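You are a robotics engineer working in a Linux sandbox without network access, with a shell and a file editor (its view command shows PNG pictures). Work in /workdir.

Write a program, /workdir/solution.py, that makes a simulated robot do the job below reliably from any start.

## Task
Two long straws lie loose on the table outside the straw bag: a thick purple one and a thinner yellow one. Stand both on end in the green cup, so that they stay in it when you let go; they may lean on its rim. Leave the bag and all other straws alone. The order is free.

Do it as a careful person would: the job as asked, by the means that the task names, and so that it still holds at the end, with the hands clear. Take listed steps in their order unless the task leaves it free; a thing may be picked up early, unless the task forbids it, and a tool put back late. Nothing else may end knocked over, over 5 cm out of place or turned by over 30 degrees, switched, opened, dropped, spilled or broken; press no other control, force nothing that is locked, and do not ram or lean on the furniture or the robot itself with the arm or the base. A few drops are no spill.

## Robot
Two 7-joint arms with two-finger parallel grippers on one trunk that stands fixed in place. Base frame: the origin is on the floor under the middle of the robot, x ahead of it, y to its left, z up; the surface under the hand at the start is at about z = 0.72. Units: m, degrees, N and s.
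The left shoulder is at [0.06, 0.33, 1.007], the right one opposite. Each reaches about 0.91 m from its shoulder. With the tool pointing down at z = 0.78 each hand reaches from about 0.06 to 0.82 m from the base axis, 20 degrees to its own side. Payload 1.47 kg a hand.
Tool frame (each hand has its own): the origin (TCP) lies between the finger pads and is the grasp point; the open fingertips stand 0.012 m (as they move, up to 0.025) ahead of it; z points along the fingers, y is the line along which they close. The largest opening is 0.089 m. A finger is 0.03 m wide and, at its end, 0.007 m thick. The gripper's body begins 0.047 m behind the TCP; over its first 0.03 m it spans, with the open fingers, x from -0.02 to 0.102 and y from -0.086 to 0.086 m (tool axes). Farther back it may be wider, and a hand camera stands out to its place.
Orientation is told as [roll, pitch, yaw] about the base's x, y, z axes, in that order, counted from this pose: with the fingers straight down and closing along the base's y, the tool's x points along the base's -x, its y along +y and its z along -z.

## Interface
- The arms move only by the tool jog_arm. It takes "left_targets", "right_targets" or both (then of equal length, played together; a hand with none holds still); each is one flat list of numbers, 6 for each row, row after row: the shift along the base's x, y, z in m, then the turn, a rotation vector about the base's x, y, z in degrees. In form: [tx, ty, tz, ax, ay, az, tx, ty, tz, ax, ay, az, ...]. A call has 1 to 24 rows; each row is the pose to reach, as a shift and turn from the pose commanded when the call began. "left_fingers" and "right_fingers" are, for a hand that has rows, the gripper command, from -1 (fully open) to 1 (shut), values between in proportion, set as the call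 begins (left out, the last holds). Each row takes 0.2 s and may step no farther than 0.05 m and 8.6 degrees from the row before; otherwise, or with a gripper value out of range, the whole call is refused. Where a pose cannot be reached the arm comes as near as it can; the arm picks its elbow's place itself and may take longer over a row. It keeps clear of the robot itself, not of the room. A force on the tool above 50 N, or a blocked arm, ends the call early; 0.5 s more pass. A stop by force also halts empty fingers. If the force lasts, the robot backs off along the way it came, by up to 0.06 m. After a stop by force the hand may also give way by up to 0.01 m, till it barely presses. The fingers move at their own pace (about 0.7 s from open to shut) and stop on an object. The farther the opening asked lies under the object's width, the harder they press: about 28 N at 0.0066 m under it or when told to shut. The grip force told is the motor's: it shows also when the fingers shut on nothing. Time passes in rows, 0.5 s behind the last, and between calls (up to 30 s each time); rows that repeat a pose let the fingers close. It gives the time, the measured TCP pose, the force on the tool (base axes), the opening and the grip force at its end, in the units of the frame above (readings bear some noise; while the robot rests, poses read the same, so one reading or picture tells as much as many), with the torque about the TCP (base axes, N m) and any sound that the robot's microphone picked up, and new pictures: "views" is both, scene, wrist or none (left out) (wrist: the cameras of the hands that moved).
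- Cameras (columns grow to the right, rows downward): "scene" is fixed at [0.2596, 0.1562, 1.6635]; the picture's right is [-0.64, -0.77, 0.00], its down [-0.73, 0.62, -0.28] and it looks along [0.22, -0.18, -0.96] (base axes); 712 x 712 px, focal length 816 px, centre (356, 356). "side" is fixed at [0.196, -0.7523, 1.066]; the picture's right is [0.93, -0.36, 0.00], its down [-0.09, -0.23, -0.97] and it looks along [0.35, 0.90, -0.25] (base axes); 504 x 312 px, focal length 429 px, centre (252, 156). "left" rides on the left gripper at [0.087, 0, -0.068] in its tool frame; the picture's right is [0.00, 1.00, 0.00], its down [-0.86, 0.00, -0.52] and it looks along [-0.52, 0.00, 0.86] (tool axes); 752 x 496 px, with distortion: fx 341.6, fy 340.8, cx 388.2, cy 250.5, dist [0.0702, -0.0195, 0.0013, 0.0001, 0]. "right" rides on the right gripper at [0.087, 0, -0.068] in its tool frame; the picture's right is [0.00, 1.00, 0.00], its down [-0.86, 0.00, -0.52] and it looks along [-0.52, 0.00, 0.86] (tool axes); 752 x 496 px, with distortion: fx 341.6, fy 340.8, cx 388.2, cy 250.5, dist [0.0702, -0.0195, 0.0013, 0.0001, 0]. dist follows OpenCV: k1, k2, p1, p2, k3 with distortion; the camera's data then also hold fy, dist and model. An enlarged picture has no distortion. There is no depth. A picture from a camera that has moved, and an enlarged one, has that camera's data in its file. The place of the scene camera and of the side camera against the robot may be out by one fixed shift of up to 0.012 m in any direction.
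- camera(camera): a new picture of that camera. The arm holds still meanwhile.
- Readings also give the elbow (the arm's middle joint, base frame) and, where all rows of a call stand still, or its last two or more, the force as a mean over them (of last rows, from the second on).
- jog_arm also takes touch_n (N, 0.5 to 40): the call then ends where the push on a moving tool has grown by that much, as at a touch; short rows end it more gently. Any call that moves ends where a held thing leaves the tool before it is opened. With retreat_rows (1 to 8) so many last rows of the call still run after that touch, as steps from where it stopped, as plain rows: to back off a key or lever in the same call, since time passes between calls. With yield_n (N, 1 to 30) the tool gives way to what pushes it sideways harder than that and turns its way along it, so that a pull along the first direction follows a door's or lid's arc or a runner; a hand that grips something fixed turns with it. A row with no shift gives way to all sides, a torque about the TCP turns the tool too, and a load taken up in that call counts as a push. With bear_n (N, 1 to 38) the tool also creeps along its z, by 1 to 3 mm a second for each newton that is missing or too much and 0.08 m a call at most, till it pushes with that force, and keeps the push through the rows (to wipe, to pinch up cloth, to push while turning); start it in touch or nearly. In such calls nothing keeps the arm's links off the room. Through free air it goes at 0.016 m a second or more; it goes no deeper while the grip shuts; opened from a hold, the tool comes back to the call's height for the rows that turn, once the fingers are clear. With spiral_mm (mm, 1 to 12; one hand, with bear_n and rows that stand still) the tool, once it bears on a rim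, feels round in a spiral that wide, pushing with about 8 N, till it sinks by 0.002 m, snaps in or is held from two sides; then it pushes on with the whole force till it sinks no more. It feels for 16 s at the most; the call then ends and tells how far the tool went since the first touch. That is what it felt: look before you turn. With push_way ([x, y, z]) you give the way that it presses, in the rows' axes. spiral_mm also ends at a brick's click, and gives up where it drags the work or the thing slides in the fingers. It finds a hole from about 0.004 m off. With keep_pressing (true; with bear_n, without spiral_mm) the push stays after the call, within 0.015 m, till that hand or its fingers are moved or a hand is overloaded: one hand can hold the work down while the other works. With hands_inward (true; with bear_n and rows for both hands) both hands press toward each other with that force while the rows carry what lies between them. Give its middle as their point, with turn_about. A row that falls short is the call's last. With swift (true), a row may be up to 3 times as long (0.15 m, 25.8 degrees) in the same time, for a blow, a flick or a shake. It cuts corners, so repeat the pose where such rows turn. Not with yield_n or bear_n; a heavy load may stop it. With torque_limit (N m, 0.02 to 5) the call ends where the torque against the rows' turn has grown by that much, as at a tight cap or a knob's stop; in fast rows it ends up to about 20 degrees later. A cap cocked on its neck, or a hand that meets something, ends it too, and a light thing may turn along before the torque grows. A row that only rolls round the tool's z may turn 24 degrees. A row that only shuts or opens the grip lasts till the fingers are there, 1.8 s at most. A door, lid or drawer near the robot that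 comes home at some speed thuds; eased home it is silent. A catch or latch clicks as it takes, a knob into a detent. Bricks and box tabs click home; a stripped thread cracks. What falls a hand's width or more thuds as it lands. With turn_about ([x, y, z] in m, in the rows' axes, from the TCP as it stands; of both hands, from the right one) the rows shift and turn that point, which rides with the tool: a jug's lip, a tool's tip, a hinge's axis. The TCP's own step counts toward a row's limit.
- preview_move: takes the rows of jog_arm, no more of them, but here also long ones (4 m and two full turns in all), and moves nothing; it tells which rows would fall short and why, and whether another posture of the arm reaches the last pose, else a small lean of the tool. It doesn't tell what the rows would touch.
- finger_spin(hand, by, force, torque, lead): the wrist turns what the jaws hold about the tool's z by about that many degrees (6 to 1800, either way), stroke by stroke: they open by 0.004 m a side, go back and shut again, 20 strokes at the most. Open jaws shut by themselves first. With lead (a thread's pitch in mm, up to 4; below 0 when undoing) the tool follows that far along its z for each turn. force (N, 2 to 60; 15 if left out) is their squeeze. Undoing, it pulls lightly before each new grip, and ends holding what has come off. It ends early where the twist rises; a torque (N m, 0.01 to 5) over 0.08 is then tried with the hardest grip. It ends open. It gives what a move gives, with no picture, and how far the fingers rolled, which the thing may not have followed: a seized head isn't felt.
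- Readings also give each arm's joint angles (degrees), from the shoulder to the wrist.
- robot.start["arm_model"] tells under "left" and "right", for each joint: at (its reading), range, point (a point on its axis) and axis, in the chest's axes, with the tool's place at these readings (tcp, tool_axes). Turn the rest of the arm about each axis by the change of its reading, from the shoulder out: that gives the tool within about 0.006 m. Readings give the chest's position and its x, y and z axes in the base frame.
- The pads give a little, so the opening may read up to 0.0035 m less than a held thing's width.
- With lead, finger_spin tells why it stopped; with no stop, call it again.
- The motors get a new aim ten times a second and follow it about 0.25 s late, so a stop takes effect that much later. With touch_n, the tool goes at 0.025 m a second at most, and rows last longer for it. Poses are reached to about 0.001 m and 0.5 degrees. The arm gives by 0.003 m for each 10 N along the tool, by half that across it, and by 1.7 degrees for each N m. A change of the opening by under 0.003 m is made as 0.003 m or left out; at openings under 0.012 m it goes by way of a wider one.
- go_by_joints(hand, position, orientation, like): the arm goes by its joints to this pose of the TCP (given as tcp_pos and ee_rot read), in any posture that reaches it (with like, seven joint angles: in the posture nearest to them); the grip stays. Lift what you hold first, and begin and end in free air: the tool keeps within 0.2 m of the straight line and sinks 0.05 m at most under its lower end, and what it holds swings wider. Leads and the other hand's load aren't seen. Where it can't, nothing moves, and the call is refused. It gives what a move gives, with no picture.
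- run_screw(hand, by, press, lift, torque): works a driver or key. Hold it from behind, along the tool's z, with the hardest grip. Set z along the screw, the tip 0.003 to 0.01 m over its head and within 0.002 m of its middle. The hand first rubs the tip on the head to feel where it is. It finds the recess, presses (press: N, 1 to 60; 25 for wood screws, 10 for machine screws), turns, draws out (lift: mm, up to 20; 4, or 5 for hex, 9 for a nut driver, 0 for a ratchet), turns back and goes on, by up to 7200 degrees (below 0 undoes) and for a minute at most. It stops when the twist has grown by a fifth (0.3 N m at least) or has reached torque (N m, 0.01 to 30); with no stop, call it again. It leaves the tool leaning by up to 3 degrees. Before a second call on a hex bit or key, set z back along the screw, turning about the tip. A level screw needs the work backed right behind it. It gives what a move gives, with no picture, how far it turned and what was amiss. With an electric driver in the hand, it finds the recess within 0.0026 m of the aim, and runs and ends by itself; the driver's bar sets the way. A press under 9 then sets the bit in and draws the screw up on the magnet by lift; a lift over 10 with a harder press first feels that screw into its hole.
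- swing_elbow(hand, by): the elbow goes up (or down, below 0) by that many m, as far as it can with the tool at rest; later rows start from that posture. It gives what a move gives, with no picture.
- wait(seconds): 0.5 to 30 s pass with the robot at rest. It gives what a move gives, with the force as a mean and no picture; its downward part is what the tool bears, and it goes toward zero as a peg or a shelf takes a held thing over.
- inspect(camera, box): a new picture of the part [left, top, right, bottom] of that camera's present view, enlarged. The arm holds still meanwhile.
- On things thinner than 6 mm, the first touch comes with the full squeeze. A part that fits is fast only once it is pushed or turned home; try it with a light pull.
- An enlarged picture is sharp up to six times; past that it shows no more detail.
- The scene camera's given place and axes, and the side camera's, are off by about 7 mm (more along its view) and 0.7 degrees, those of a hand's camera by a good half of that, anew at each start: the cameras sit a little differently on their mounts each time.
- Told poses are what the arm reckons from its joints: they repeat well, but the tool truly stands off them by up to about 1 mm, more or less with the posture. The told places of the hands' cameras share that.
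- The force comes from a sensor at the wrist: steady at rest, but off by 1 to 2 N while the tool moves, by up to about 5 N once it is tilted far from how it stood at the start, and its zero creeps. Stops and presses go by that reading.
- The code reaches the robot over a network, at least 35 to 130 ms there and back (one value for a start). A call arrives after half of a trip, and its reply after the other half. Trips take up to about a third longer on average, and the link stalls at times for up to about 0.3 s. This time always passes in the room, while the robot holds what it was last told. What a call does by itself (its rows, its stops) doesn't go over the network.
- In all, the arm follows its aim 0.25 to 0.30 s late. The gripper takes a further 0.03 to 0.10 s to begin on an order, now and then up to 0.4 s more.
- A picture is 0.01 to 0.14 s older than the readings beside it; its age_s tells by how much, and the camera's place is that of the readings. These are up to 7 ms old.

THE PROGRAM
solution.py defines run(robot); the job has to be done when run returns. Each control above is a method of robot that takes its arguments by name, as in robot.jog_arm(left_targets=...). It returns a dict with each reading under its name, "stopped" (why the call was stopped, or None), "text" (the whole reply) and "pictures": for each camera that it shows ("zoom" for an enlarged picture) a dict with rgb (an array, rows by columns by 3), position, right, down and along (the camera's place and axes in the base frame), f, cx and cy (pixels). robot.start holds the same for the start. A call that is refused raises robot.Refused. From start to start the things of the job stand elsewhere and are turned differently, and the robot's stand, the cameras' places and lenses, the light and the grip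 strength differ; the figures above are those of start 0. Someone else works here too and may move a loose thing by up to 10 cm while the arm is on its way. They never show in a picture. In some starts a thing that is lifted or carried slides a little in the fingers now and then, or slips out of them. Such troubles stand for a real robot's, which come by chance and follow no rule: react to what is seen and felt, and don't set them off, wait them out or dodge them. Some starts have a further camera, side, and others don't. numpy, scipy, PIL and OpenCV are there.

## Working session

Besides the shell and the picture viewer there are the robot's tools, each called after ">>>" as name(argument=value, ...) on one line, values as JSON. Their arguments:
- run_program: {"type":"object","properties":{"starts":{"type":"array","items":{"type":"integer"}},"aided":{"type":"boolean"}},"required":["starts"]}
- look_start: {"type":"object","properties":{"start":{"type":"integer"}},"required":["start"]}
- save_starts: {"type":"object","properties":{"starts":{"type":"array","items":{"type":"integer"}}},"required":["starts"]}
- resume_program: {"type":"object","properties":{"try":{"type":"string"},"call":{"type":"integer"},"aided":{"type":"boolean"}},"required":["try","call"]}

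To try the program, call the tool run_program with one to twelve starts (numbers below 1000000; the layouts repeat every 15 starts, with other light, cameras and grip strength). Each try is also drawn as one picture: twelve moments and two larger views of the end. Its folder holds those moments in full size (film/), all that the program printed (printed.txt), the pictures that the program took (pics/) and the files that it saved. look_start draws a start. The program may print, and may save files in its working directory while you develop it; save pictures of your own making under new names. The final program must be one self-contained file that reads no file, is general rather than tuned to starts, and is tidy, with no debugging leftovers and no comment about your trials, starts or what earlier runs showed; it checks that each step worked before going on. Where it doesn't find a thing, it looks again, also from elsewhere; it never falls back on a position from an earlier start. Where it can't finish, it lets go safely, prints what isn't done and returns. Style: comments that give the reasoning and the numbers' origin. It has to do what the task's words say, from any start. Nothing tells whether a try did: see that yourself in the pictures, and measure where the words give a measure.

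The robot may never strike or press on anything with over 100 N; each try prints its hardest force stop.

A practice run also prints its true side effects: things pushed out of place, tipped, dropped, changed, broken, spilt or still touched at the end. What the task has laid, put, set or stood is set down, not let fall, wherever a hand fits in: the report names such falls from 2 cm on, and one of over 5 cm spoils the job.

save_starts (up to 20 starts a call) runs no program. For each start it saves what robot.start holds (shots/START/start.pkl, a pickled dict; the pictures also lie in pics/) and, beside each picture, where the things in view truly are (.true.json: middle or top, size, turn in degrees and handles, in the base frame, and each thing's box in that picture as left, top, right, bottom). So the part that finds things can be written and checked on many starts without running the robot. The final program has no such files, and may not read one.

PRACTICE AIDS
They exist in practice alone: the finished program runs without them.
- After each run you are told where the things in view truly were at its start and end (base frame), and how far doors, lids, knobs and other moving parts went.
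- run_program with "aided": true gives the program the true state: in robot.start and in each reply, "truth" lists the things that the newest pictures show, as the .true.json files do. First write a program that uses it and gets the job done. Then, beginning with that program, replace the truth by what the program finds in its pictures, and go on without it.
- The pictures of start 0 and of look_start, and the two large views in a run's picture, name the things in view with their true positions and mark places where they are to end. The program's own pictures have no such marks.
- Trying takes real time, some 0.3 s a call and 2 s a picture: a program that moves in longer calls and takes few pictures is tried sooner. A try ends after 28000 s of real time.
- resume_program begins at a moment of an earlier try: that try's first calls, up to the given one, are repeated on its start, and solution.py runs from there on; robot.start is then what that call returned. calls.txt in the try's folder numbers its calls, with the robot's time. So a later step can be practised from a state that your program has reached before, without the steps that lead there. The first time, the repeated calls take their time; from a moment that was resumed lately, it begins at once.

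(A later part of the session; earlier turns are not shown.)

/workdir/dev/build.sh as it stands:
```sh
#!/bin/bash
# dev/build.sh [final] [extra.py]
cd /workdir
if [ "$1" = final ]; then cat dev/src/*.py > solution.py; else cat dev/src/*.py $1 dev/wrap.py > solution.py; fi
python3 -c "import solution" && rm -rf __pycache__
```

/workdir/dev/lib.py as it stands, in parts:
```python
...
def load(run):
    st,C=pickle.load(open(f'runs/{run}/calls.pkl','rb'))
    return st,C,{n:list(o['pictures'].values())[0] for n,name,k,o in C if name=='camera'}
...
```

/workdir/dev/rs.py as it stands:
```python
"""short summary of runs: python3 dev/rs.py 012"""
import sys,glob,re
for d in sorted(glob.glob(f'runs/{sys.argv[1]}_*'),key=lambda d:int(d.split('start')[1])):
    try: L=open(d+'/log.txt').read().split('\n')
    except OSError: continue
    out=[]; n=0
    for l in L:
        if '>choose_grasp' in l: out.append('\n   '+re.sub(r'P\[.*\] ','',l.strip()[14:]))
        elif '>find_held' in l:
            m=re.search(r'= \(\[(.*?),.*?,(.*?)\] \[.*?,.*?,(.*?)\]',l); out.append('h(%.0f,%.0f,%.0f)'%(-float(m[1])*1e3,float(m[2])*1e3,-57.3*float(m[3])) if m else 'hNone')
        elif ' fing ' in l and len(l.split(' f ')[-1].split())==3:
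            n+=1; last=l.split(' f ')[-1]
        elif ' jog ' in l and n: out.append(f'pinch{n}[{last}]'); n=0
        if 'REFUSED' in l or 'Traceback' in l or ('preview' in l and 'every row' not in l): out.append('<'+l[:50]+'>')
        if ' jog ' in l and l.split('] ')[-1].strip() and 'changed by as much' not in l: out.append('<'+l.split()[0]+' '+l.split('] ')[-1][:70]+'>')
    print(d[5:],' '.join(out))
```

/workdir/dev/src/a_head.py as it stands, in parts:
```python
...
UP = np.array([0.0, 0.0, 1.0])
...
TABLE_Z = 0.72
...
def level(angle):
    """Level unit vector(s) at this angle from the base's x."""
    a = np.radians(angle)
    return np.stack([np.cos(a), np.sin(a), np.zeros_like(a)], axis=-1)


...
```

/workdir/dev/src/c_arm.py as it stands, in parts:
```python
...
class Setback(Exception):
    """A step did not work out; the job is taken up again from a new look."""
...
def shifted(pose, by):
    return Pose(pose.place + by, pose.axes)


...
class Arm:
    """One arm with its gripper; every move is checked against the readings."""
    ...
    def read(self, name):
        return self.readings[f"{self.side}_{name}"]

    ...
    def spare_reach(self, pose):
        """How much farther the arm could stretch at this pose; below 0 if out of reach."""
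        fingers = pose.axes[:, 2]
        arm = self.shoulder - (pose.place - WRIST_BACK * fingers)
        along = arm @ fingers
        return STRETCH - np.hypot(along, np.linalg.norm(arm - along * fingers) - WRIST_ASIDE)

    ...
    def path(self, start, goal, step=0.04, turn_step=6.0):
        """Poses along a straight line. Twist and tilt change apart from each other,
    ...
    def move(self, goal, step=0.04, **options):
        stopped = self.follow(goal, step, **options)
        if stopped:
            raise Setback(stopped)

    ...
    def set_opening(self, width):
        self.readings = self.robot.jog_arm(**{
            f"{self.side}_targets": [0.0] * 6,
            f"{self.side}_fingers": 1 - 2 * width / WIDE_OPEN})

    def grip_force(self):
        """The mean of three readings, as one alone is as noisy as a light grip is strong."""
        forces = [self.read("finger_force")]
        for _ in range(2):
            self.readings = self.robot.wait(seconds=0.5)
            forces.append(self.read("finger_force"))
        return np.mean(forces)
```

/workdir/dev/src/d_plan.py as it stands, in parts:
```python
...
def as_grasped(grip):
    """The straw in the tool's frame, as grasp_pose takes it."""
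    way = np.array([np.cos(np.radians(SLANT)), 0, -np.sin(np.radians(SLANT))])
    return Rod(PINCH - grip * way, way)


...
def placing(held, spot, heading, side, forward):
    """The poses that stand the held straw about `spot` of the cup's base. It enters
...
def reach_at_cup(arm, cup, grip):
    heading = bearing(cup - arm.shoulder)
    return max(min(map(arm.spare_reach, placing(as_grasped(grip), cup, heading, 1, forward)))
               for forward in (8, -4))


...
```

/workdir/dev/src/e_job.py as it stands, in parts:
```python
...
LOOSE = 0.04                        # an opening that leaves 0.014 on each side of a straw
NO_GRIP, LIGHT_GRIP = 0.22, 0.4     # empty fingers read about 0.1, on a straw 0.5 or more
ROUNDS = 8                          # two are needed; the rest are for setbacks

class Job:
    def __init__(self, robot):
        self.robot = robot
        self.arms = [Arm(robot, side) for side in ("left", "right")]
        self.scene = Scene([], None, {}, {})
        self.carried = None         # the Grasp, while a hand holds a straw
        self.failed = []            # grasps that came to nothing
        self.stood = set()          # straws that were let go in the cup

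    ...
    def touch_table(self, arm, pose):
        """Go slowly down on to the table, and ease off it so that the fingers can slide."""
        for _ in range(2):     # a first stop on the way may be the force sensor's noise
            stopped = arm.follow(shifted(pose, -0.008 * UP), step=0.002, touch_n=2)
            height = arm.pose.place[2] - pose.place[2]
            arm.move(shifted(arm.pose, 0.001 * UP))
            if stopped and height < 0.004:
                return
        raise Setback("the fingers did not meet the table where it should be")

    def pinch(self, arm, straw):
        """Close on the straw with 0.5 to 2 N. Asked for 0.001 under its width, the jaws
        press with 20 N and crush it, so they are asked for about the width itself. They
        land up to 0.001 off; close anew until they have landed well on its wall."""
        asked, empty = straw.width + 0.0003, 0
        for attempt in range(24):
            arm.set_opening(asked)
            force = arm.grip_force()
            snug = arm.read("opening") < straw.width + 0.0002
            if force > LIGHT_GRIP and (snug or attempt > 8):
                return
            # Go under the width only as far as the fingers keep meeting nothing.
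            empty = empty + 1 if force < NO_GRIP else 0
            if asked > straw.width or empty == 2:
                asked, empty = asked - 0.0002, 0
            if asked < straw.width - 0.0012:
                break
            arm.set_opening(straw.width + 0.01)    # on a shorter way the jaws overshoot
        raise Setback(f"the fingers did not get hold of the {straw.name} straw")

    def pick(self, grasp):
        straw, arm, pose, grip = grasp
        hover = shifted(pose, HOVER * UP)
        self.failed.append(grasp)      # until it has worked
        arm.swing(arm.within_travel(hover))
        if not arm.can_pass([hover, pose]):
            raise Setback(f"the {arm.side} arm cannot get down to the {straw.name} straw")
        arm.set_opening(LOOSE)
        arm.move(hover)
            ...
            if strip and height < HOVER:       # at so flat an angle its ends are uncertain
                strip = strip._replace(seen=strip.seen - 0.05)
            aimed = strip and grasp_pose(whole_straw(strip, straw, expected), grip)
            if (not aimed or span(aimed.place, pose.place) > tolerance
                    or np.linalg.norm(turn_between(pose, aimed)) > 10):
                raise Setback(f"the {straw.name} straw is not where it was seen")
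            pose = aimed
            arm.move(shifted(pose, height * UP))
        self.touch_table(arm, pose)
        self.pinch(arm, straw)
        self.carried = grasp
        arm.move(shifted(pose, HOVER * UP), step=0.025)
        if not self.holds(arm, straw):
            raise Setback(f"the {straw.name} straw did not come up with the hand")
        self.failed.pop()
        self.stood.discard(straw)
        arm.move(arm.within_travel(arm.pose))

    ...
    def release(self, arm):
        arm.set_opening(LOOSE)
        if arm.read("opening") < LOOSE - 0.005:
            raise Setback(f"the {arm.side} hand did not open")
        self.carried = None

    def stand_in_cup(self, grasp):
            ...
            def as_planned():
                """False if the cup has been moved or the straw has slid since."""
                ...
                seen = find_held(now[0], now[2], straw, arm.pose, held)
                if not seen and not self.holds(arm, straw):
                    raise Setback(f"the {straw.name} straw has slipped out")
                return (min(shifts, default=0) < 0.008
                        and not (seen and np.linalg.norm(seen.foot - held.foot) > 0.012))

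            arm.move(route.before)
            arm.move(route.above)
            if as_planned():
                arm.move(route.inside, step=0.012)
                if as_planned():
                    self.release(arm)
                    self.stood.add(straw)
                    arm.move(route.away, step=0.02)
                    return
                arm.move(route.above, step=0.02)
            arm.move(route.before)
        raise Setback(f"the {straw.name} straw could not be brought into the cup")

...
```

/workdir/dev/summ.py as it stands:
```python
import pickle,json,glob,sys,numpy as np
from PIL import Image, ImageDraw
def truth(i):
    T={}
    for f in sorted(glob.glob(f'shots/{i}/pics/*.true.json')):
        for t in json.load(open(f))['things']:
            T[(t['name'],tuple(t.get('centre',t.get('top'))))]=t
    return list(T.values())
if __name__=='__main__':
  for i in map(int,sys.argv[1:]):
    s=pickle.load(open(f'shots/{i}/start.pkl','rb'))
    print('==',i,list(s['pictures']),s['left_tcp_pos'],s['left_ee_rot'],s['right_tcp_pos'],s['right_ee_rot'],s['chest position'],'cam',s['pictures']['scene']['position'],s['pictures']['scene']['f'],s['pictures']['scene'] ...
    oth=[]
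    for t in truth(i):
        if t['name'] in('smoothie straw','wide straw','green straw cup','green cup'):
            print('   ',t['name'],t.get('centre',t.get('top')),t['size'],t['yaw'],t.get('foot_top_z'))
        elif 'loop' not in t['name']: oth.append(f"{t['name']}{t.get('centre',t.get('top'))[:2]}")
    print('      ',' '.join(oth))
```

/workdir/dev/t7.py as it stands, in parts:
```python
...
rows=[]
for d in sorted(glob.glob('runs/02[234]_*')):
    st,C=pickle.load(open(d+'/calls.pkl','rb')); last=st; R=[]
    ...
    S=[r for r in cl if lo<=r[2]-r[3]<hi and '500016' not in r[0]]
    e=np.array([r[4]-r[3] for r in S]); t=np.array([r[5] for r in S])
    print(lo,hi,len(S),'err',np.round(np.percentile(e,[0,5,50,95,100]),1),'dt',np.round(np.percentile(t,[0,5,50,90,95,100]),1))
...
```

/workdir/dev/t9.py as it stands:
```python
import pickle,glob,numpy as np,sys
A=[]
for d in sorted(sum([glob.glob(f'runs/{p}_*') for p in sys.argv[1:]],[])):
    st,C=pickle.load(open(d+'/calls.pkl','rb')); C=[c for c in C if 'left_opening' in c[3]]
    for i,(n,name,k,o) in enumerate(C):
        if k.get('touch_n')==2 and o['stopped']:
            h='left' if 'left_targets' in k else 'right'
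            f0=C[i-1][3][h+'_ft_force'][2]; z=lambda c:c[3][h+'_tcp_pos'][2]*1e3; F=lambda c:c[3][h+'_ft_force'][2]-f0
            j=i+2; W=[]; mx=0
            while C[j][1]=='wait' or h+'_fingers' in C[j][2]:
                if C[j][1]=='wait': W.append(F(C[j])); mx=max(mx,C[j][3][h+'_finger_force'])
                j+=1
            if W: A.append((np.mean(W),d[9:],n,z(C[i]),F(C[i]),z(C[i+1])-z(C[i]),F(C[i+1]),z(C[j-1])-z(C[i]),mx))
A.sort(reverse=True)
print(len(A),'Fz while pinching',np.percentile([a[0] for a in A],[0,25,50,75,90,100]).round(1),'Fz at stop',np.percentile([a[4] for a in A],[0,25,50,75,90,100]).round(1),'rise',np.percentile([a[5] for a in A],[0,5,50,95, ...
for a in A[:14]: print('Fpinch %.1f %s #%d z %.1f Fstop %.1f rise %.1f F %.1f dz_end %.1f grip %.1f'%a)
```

```bash
cd /workdir; python3 - <<'E'
import sys; sys.path.insert(0,'dev'); from sub import sub
sub('e_job.py',[
('''        """Go slowly down on to the table, and ease off it so that the fingers can slide."""
''','''        """Go slowly down on to the table, and ease off it by a little more than the
        0.001 that the fingers reach farther as they close."""
'''),
('arm.move(shifted(arm.pose, 0.001 * UP))\n            if stopped','arm.move(shifted(arm.pose, 0.0015 * UP))\n            if stopped'),
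(('    def pinch(self','    def pick(self'),'''    def pinch(self, arm, straw, unloaded):
        """Close on the straw with 0.5 to 2 N. Asked for 0.001 under its width, the jaws
        press with 20 N and crush it, so they are asked for about the width itself. They
        land up to 0.001 off; close anew until they have landed well on its wall.
        `unloaded` is the upward force that the wrist reads in free air."""
        asked, empty = straw.width + 0.0003, 0
        for attempt in range(24):
            # The jaws overshoot on a way of a few mm, and when they drag on the table.
            arm.set_opening(straw.width + 0.01)
            if arm.read("ft_force")[2] > unloaded + 1:
                arm.move(shifted(arm.pose, 0.001 * UP))
                continue
            arm.set_opening(asked)
            force = arm.grip_force()
            snug = arm.read("opening") < straw.width + 0.0002
            if LIGHT_GRIP < force < HARD_GRIP and (snug or attempt > 8):
                return
            # Go under the width only as far as the fingers keep meeting nothing.
            empty = empty + 1 if force < NO_GRIP else 0
            if asked > straw.width or empty == 2:
                asked, empty = asked - 0.0002, 0
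            if asked < straw.width - 0.0012:
                break
        raise Setback(f"the fingers did not get hold of the {straw.name} straw")

'''),
('''        self.touch_table(arm, pose)
        self.pinch(arm, straw)
''','''        unloaded = arm.read("ft_force")[2]
        self.touch_table(arm, pose)
        self.pinch(arm, straw, unloaded)
'''),
('NO_GRIP, LIGHT_GRIP = 0.22, 0.4     # empty fingers read about 0.1, on a straw 0.5 or more\n',
'''# Empty fingers read about 0.1, on a straw's wall 0.5 to 2, and more as they flatten it.
NO_GRIP, LIGHT_GRIP, HARD_GRIP = 0.22, 0.4, 4.0
'''),
('self.stood = set()          # straws that were let go in the cup','self.stood = set()          # straws that were lowered into the cup'),
('''                    self.release(arm)
                    self.stood.add(straw)
''','''                    self.release(arm)
'''),
('''            if as_planned():
                arm.move(route.inside''','''            if as_planned():
                self.stood.add(straw)
                arm.move(route.inside'''),
])
s=open('dev/t7.py').read().replace("    e=np.array","    if not S: continue\n    e=np.array"); open('dev/t7.py','w').write(s)
E
dev/build.sh; python3 dev/t7.py
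```

```text
169
7 12 100 err [-2.8 -0.4  0.3  0.8  1.1] dt [-0.1 -0.1  0.   0.1  0.1  0.5]
12 50 62 err [-0.6 -0.4  0.1  0.6  0.7] dt [-0.1  0.   0.2  0.3  0.4  1. ]
start500016 103 17.9 ask 7.9 -> 8.8 dt 0.0 f 1.1
start500020 55 40.3 ask 12.3 -> 12.4 dt 1.0 f 0.4
start500022 64 21.6 ask 11.9 -> 12.0 dt 0.5 f 0.6
start500024 86 18.3 ask 7.9 -> 9.0 dt 0.0 f 0.0
start500026 65 18.4 ask 8.1 -> 8.9 dt -0.1 f 0.8
start610006 23 21.7 ask 12.1 -> 12.9 dt 0.0 f 0.1
start610012 23 21.6 ask 12.1 -> 13.0 dt 0.0 f 0.5
start123456 23 21.7 ask 12.1 -> 12.9 dt 0.0 f 0.6
start123456 85 17.8 ask 8.1 -> 5.3 dt 0.3 f 9.1
start456794 19 40.0 ask 12.3 -> 12.0 dt 0.5 f 0.6
start567891 25 21.8 ask 12.1 -> 12.9 dt 0.0 f 1.2
start567891 91 18.4 ask 7.9 -> 8.8 dt 0.0 f 0.0
start567891 103 18.4 ask 7.9 -> 8.8 dt 0.0 f 0.0
start678902 62 40.0 ask 8.3 -> 8.0 dt 0.5 f 0.5
```

>>> run_program(starts=[123456,500020,678902,300001,300003,300007,300010,300011], aided=true)

```text
start 123456: the program ran to its end; ended at 120 s after 97 calls; force stops 0; side effects: none; picture: runs/025_start123456/film.png
truly, at the start (base frame, m): smoothie straw middle [0.488, 0.082, 0.724], turned 61.0 degrees; green cup top [0.783, -0.245, 0.724], turned -151.0 degrees; wide straw middle [0.547, -0.277, 0.726], turned 143.0 degrees; straw bag middle [0.754, 0.182, 0.731]; short bendy straw middle [0.62, -0.52, 0.723], turned 0.0 degrees; short bendy straw middle [0.62, -0.542, 0.723], turned 3.0 degrees; far loop of the green cup middle [0.771, -0.291, 0.793], turned to 0.0 degrees (shut 0.0, open 160.0); short bendy straw middle [0.62, -0.564, 0.723], turned 6.0 degrees; near loop of the green cup middle [0.795, -0.199, 0.793], turned to 0.0 degrees (shut 0.0, open 160.0)
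truly, at the end (base frame, m): smoothie straw middle [0.78, -0.204, 0.831], turned 86.0 degrees; green cup top [0.783, -0.245, 0.724], turned -151.0 degrees; wide straw middle [0.806, -0.27, 0.825], turned 123.0 degrees; short bendy straw middle [0.62, -0.52, 0.723], turned 0.0 degrees; short bendy straw middle [0.62, -0.542, 0.723], turned 3.0 degrees; short bendy straw middle [0.62, -0.564, 0.723], turned 6.0 degrees
truly, parts that move: far loop of the green cup turns from 0 (shut) to 160 (open) degrees: 0 at the start, 0 to 0 on the way, 0 at the end; near loop of the green cup turns from 0 (shut) to 160 (open) degrees: 0 at the start, 0 to 0 on the way, 0 at the end
Done: both straws stand in the cup.

start 500020: the program ran to its end; ended at 127 s after 102 calls; force stops 0; side effects: none; picture: runs/025_start500020/film.png
truly, at the start (base frame, m): smoothie straw middle [0.408, 0.123, 0.724], turned 43.0 degrees; green cup top [0.711, 0.103, 0.724], turned 124.0 degrees; wide straw middle [0.669, -0.111, 0.726], turned 68.0 degrees; far loop of the green cup middle [0.664, 0.111, 0.793], turned to 0.0 degrees (shut 0.0, open 160.0); green straw cup middle [0.705, 0.098, 0.772], turned 124.0 degrees; near loop of the green cup middle [0.758, 0.095, 0.793], turned to 0.0 degrees (shut 0.0, open 160.0); short bendy straw middle [0.67, -0.355, 0.723], turned 0.0 degrees; straw bag middle [0.804, 0.282, 0.731]; short bendy straw middle [0.67, -0.377, 0.723], turned 3.0 degrees; short bendy straw middle [0.67, -0.399, 0.723], turned 6.0 degrees
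truly, at the end (base frame, m): smoothie straw middle [0.676, 0.081, 0.832], turned -134.0 degrees; green cup top [0.711, 0.103, 0.724], turned 124.0 degrees; wide straw middle [0.739, 0.082, 0.824], turned 151.0 degrees; short bendy straw middle [0.67, -0.399, 0.723], turned 6.0 degrees; short bendy straw middle [0.67, -0.377, 0.723], turned 3.0 degrees; short bendy straw middle [0.67, -0.355, 0.723], turned 0.0 degrees
truly, parts that move: far loop of the green cup turns from 0 (shut) to 160 (open) degrees: 0 at the start, 0 to 0 on the way, 0 at the end; near loop of the green cup turns from 0 (shut) to 160 (open) degrees: 0 at the start, 0 to 0 on the way, 0 at the end
Done: both straws stand in the cup.

start 678902: the program ran to its end; ended at 146 s after 112 calls; force stops 0; side effects: none; picture: runs/025_start678902/film.png
truly, at the start (base frame, m): smoothie straw middle [0.35, 0.093, 0.724], turned -165.0 degrees; green cup top [0.8, -0.084, 0.724], turned -132.0 degrees; wide straw middle [0.6, -0.103, 0.726], turned 52.0 degrees; straw bag middle [0.754, 0.282, 0.731]; short bendy straw middle [0.571, -0.29, 0.723], turned 0.0 degrees; short bendy straw middle [0.571, -0.312, 0.723], turned 3.0 degrees; short bendy straw middle [0.571, -0.334, 0.723], turned 6.0 degrees; near loop of the green cup middle [0.796, -0.037, 0.793], turned to 0.0 degrees (shut 0.0, open 160.0)
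truly, at the end (base frame, m): smoothie straw middle [0.826, -0.052, 0.831], turned -141.0 degrees; green cup top [0.8, -0.084, 0.724], turned -132.0 degrees; wide straw middle [0.824, -0.109, 0.825], turned -59.0 degrees; short bendy straw middle [0.571, -0.334, 0.723], turned 6.0 degrees; short bendy straw middle [0.571, -0.312, 0.723], turned 3.0 degrees; short bendy straw middle [0.571, -0.29, 0.723], turned 0.0 degrees
truly, parts that move: near loop of the green cup turns from 0 (shut) to 160 (open) degrees: 0 at the start, 0 to 0 on the way, 0 at the end; far loop of the green cup turns from 0 (shut) to 160 (open) degrees: 0 at the start, 0 to 0 on the way, 0 at the end
Done: both straws stand in the cup.

start 300001: the program ran to its end; ended at 133 s after 105 calls; force stops 0; side effects: none; picture: runs/025_start300001/film.png
truly, at the start (base frame, m): smoothie straw middle [0.319, 0.071, 0.724], turned 49.0 degrees; green cup top [0.726, -0.038, 0.724], turned 173.0 degrees; wide straw middle [0.569, -0.01, 0.726], turned 63.0 degrees; short bendy straw middle [0.571, -0.29, 0.723], turned 0.0 degrees; short bendy straw middle [0.571, -0.312, 0.723], turned 3.0 degrees; short bendy straw middle [0.571, -0.334, 0.723], turned 6.0 degrees; straw bag middle [0.754, 0.282, 0.731]; far loop of the green cup middle [0.689, -0.068, 0.793], turned to 0.0 degrees (shut 0.0, open 160.0); near loop of the green cup middle [0.763, -0.008, 0.793], turned to 0.0 degrees (shut 0.0, open 160.0); green straw cup middle [0.726, -0.046, 0.772], turned 173.0 degrees; tumbler middle [0.721, -0.35, 0.766], turned -90.0 degrees
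truly, at the end (base frame, m): smoothie straw middle [0.72, -0.079, 0.832], turned -86.0 degrees; green cup top [0.726, -0.038, 0.724], turned 173.0 degrees; wide straw middle [0.756, -0.021, 0.824], turned -141.0 degrees; short bendy straw middle [0.571, -0.334, 0.723], turned 6.0 degrees; short bendy straw middle [0.571, -0.312, 0.723], turned 3.0 degrees; short bendy straw middle [0.571, -0.29, 0.723], turned 0.0 degrees
truly, parts that move: far loop of the green cup turns from 0 (shut) to 160 (open) degrees: 0 at the start, 0 to 0 on the way, 0 at the end; near loop of the green cup turns from 0 (shut) to 160 (open) degrees: 0 at the start, 0 to 0 on the way, 0 at the end
Done: both straws stand in the cup.

start 300003: the program ran to its end; ended at 128 s after 99 calls; force stops 0; side effects: none; picture: runs/025_start300003/film.png
truly, at the start (base frame, m): smoothie straw middle [0.421, 0.115, 0.724], turned 44.0 degrees; green cup top [0.897, 0.072, 0.724], turned -6.0 degrees; wide straw middle [0.67, -0.001, 0.726], turned -24.0 degrees; short bendy straw middle [0.62, -0.259, 0.723], turned 0.0 degrees; short bendy straw middle [0.62, -0.281, 0.723], turned 3.0 degrees; short bendy straw middle [0.62, -0.303, 0.723], turned 6.0 degrees; straw bag middle [0.754, 0.282, 0.731]; tumbler middle [0.77, -0.319, 0.766], turned -90.0 degrees; near loop of the green cup middle [0.861, 0.041, 0.793], turned to 0.0 degrees (shut 0.0, open 160.0); tumbler middle [0.88, -0.309, 0.766], turned -90.0 degrees; teaspoon middle [0.75, -0.439, 0.727], turned -10.0 degrees; green straw cup middle [0.897, 0.079, 0.772], turned -6.0 degrees
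truly, at the end (base frame, m): smoothie straw middle [0.868, 0.041, 0.833], turned -151.0 degrees; green cup top [0.897, 0.072, 0.724], turned -6.0 degrees; wide straw middle [0.878, 0.1, 0.825], turned -65.0 degrees; short bendy straw middle [0.62, -0.303, 0.723], turned 6.0 degrees; short bendy straw middle [0.62, -0.281, 0.723], turned 3.0 degrees
truly, parts that move: near loop of the green cup turns from 0 (shut) to 160 (open) degrees: 0 at the start, 0 to 0 on the way, 0 at the end; far loop of the green cup turns from 0 (shut) to 160 (open) degrees: 0 at the start, 0 to 0 on the way, 0 at the end
Done: both straws stand in the cup.

start 300007: the program ran to its end; ended at 145 s after 113 calls; force stops 0; side effects: none; picture: runs/025_start300007/film.png
truly, at the start (base frame, m): smoothie straw middle [0.382, -0.083, 0.724], turned 117.0 degrees; green cup top [0.81, -0.089, 0.724], turned -171.0 degrees; wide straw middle [0.569, -0.162, 0.726], turned -150.0 degrees; short bendy straw middle [0.57, -0.412, 0.723], turned 0.0 degrees; short bendy straw middle [0.57, -0.434, 0.723], turned 3.0 degrees; short bendy straw middle [0.57, -0.456, 0.723], turned 6.0 degrees; tumbler middle [0.72, -0.472, 0.766], turned -90.0 degrees; teaspoon middle [0.7, -0.592, 0.727], turned -10.0 degrees; tumbler middle [0.83, -0.462, 0.766], turned -90.0 degrees; far loop of the green cup middle [0.783, -0.128, 0.793], turned to 0.0 degrees (shut 0.0, open 160.0); tumbler middle [0.835, -0.562, 0.766], turned -90.0 degrees; straw bag middle [0.704, 0.282, 0.731]; coaster middle [0.68, -0.702, 0.723], turned -90.0 degrees
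truly, at the end (base frame, m): smoothie straw middle [0.769, -0.097, 0.831], turned 23.0 degrees; green cup top [0.81, -0.089, 0.724], turned -171.0 degrees; wide straw middle [0.832, -0.116, 0.825], turned 141.0 degrees; short bendy straw middle [0.57, -0.434, 0.723], turned 3.0 degrees; short bendy straw middle [0.57, -0.456, 0.723], turned 6.0 degrees; short bendy straw middle [0.57, -0.412, 0.723], turned 0.0 degrees; tumbler middle [0.72, -0.472, 0.766], turned -90.0 degrees
truly, parts that move: far loop of the green cup turns from 0 (shut) to 160 (open) degrees: 0 at the start, 0 to 0 on the way, 0 at the end; near loop of the green cup turns from 0 (shut) to 160 (open) degrees: 0 at the start, 0 to 0 on the way, 0 at the end
Done: both straws stand in the cup.

start 300010: the program ran to its end; ended at 131 s after 102 calls; force stops 0; side effects: none; picture: runs/025_start300010/film.png
truly, at the start (base frame, m): smoothie straw middle [0.408, 0.123, 0.724], turned 43.0 degrees; green cup top [0.711, 0.103, 0.724], turned 124.0 degrees; wide straw middle [0.669, -0.111, 0.726], turned 68.0 degrees; far loop of the green cup middle [0.664, 0.111, 0.793], turned to 0.0 degrees (shut 0.0, open 160.0); short bendy straw middle [0.67, -0.355, 0.723], turned 0.0 degrees; green straw cup middle [0.705, 0.098, 0.772], turned 124.0 degrees; near loop of the green cup middle [0.758, 0.095, 0.793], turned to 0.0 degrees (shut 0.0, open 160.0); short bendy straw middle [0.67, -0.377, 0.723], turned 3.0 degrees; short bendy straw middle [0.67, -0.399, 0.723], turned 6.0 degrees; straw bag middle [0.804, 0.282, 0.731]; tumbler middle [0.82, -0.415, 0.766], turned -90.0 degrees
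truly, at the end (base frame, m): smoothie straw middle [0.681, 0.074, 0.832], turned -121.0 degrees; green cup top [0.711, 0.103, 0.724], turned 124.0 degrees; wide straw middle [0.739, 0.082, 0.824], turned 154.0 degrees; short bendy straw middle [0.67, -0.399, 0.723], turned 6.0 degrees; short bendy straw middle [0.67, -0.377, 0.723], turned 3.0 degrees; short bendy straw middle [0.67, -0.355, 0.723], turned 0.0 degrees
truly, parts that move: far loop of the green cup turns from 0 (shut) to 160 (open) degrees: 0 at the start, 0 to 0 on the way, 0 at the end; near loop of the green cup turns from 0 (shut) to 160 (open) degrees: 0 at the start, 0 to 0 on the way, 0 at the end
Done: both straws stand in the cup.

start 300011: the program ran to its end; ended at 131 s after 102 calls; force stops 0; side effects: none; picture: runs/025_start300011/film.png
truly, at the start (base frame, m): smoothie straw middle [0.287, 0.02, 0.724], turned -120.0 degrees; green cup top [0.864, 0.03, 0.724], turned -67.0 degrees; wide straw middle [0.689, -0.145, 0.726], turned 35.0 degrees; short bendy straw middle [0.524, -0.34, 0.723], turned 0.0 degrees; short bendy straw middle [0.524, -0.362, 0.723], turned 3.0 degrees; short bendy straw middle [0.524, -0.384, 0.723], turned 6.0 degrees; tumbler middle [0.674, -0.4, 0.766], turned -90.0 degrees; straw bag middle [0.704, 0.232, 0.731]; tumbler middle [0.784, -0.39, 0.766], turned -90.0 degrees; near loop of the green cup middle [0.82, 0.047, 0.793], turned to 0.0 degrees (shut 0.0, open 160.0); teaspoon middle [0.654, -0.52, 0.727], turned -10.0 degrees
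truly, at the end (base frame, m): smoothie straw middle [0.827, 0.049, 0.832], turned -11.0 degrees; green cup top [0.864, 0.03, 0.724], turned -67.0 degrees; wide straw middle [0.854, -0.003, 0.824], turned 82.0 degrees; short bendy straw middle [0.524, -0.384, 0.723], turned 6.0 degrees; short bendy straw middle [0.524, -0.362, 0.723], turned 3.0 degrees; short bendy straw middle [0.524, -0.34, 0.723], turned 0.0 degrees; tumbler middle [0.674, -0.4, 0.766], turned -90.0 degrees; teaspoon middle [0.654, -0.52, 0.727], turned -10.0 degrees
truly, parts that move: near loop of the green cup turns from 0 (shut) to 160 (open) degrees: 0 at the start, 0 to 0 on the way, 0 at the end; far loop of the green cup turns from 0 (shut) to 160 (open) degrees: 0 at the start, 0 to 0 on the way, 0 at the end
Done: both straws stand in the cup.
```

```bash
cd /workdir; python3 dev/rs.py 025 | cut -c1-130; python3 dev/t9.py 025 | head -5; sed -i "s#runs/02\[234\]_\*#runs/025_*#" dev/t7.py; python3 dev/t7.py
```

```text
025_start123456 
   purple) = (purple right 0.168) pinch2[0.6 1.0 0.8] h(162,58,12) h(161,58,12) h(159,57,12) 
   yellow) = (yellow right 0.170) pinch1[1.0 0.7 0.7] h(165,58,12) h(166,58,12) h(162,56,11)
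025_start300001 
   purple) = (purple left 0.168) pinch1[0.5 0.6 0.1] h(154,57,12) h(156,57,12) h(154,57,12) 
   yellow) = (yellow right 0.188) pinch4[0.7 1.1 0.9] h(180,61,12) h(180,61,12) h(181,60,12)
025_start300003 
   purple) = (purple left 0.168) pinch2[1.1 1.0 1.5] h(157,58,12) h(158,57,12) h(157,57,12) 
   yellow) = (yellow left 0.188) pinch1[0.5 0.8 1.0] h(182,63,12) h(182,62,12) h(181,63,12)
025_start300007 
   purple) = (purple right 0.150) pinch5[0.5 0.7 0.8] h(147,54,12) h(141,53,12) h(140,54,12) 
   yellow) = (yellow left 0.188) pinch2[0.8 0.5 0.7] h(183,59,11) h(184,60,11) h(182,60,11)
025_start300010 
   purple) = (purple right 0.168) pinch2[0.7 1.2 0.8] h(161,58,12) h(161,57,12) h(161,58,12) 
   yellow) = (yellow left 0.188) pinch2[1.0 1.0 1.5] h(183,61,12) h(182,61,12) h(183,61,12)
025_start300011 
   purple) = (purple right 0.168) pinch2[0.9 0.7 0.9] h(161,58,12) h(162,58,12) h(162,56,12) 
   yellow) = (yellow right 0.205) pinch2[0.9 1.4 1.2] h(197,65,12) h(197,65,12) h(197,65,12)
025_start500020 
   purple) = (purple right 0.168) pinch2[0.7 0.5 0.4] h(158,56,12) h(158,56,12) h(158,56,12) 
   yellow) = (yellow left 0.188) pinch2[1.3 1.8 0.9] h(185,61,11) h(185,60,11) h(185,60,11)
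025_start678902 
   purple) = (purple right 0.168) pinch3[0.9 0.6 1.1] h(161,55,11) h(161,55,11) h(161,55,11) 
   yellow) = (yellow left 0.188) pinch2[1.0 1.2 0.6] h(182,62,12) h(183,62,12) h(182,61,12)
16 Fz while pinching [-0.4 -0.2 -0.   0.   0.1  0.2] Fz at stop [-0.2  0.2  0.3  0.4  0.6  0.8] rise [0.6 0.7 1.  1.3 1.4]
Fpinch 0.2 start500020 #65 z 746.7 Fstop 0.4 rise 1.0 F 0.1 dz_end 1.1 grip 1.8
Fpinch 0.1 start678902 #69 z 746.8 Fstop 0.5 rise 0.8 F 0.0 dz_end 0.9 grip 1.2
Fpinch 0.1 start300003 #18 z 747.5 Fstop 0.5 rise 0.6 F 0.1 dz_end 0.7 grip 1.5
Fpinch 0.1 start300011 #17 z 746.9 Fstop 0.3 rise 0.8 F 0.4 dz_end 0.9 grip 0.9
35
7 12 35 err [-0.4 -0.3  0.1  0.7  0.9] dt [-0.1 -0.1 -0.   0.   0.   0.1]
start300001 63 17.6 ask 8.3 -> 9.2 dt -0.1 f 0.0
start300001 71 18.4 ask 7.9 -> 8.8 dt -0.1 f 0.0
```

```bash
cd /workdir; python3 - <<'E'
import pickle,glob
for d in sorted(glob.glob('runs/025_*'))[:4]:
    st,C=pickle.load(open(d+'/calls.pkl','rb'))
    for i,(n,name,k,o) in enumerate(C):
        if k.get('touch_n')==2:
            h='left' if 'left_targets' in k else 'right'
            print([ (C[j][3][h+'_tcp_pos'][2],round(C[j][2][h+'_targets'][-4],4), round(C[j][3]['t']-C[j-1][3].get('t',0),1)) for j in range(i-1,i+4) if h+'_targets' in C[j][2]])
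E
```

```text
[(0.7678, -0.0, 26.7), (0.7472, -0.0282, 3.1), (0.7486, 0.0015, 0.8), (0.7487, 0.0, 1.0), (0.7487, 0.0, 0.9)]
[(0.7664, -0.0006, 80.7), (0.7475, -0.0268, 3.0), (0.7485, 0.0015, 0.7), (0.7485, 0.0, 1.2), (0.7484, 0.0, 1.0)]
[(0.7667, -0.0003, 29.4), (0.7468, -0.0271, 3.0), (0.748, 0.0015, 0.8), (0.7481, 0.0, 1.0), (0.7482, 0.0, 1.0)]
[(0.7677, 0.0003, 80.5), (0.7464, -0.0281, 3.3), (0.7473, 0.0015, 0.8), (0.7473, 0.0, 1.1), (0.7473, 0.0, 1.0)]
[(0.7679, 0.0001, 30.5), (0.7475, -0.0283, 3.1), (0.7481, 0.0015, 0.8), (0.7482, 0.0, 1.0), (0.7482, 0.0, 1.0)]
[(0.7672, -0.0006, 89.7), (0.7471, -0.0276, 3.0), (0.7482, 0.0015, 0.8), (0.7482, 0.0, 1.0), (0.7482, 0.0, 1.0)]
[(0.7669, -0.0, 28.9), (0.7468, -0.0273, 3.2), (0.7477, 0.0015, 0.8), (0.7478, 0.0, 1.1), (0.7478, 0.0, 1.0)]
[(0.7668, -0.0006, 100.3), (0.7464, -0.0272, 3.3), (0.7474, 0.0015, 0.9), (0.7476, 0.0, 1.2), (0.7475, 0.0, 1.1)]
```

```bash
cd /workdir; python3 - <<'E'
exec(open('dev/lib.py').read())
st,C,P=load('025_start300003')
class R: start=st
arm=Arm(R,'left')
for d in (0.25,0.3,0.35,0.4,0.5,0.8,0.86,0.88,0.9,0.92,0.94,0.96):
    cup=np.r_[(arm.shoulder+d*level(-15.0))[:2],TABLE_Z]
    out=[]
    for fw in (8,-4,-12,-18):
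        r=placing(as_grasped(0.168),cup,-15,1,fw); out.append(np.array([arm.spare_reach(p) for p in r[:3]]))
    print(d,cup[:2],'%.3f'%reach_at_cup(arm,cup,0.168),*out)
E
```

```text
0.25 [0.301 0.265] 0.497 [0.491 0.611 0.626] [0.497 0.604 0.615] [0.493 0.566 0.57 ] [0.486 0.552 0.535]
0.3 [0.35  0.252] 0.541 [0.519 0.592 0.581] [0.541 0.626 0.609] [0.542 0.587 0.586] [0.536 0.585 0.554]
0.35 [0.398 0.239] 0.565 [0.532 0.548 0.535] [0.577 0.585 0.565] [0.591 0.573 0.567] [0.585 0.588 0.549]
0.4 [0.446 0.226] 0.517 [0.524 0.501 0.488] [0.588 0.537 0.517] [0.63  0.536 0.529] [0.63  0.557 0.523]
0.5 [0.543 0.201] 0.419 [0.464 0.403 0.394] [0.524 0.438 0.419] [0.552 0.444 0.437] [0.56  0.468 0.442]
0.8 [0.833 0.123] 0.123 [0.19  0.104 0.102] [0.234 0.138 0.123] [0.254 0.15  0.143] [0.261 0.174 0.156]
0.86 [0.891 0.107] 0.063 [0.132 0.044 0.042] [0.175 0.078 0.063] [0.194 0.091 0.084] [0.201 0.114 0.097]
0.88 [0.91  0.102] 0.043 [0.112 0.024 0.023] [0.155 0.058 0.043] [0.174 0.071 0.064] [0.181 0.094 0.077]
0.9 [0.929 0.097] 0.024 [0.093 0.004 0.003] [0.135 0.038 0.024] [0.154 0.051 0.044] [0.161 0.075 0.057]
0.92 [0.949 0.092] 0.004 [ 0.073 -0.016 -0.017] [0.115 0.018 0.004] [0.134 0.031 0.024] [0.141 0.055 0.037]
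0.94 [0.968 0.087] -0.016 [ 0.054 -0.036 -0.037] [ 0.095 -0.002 -0.016] [0.114 0.011 0.004] [0.121 0.035 0.018]
0.96 [0.987 0.082] -0.036 [ 0.034 -0.056 -0.056] [ 0.076 -0.022 -0.036] [ 0.094 -0.009 -0.016] [ 0.101  0.015 -0.002]
```

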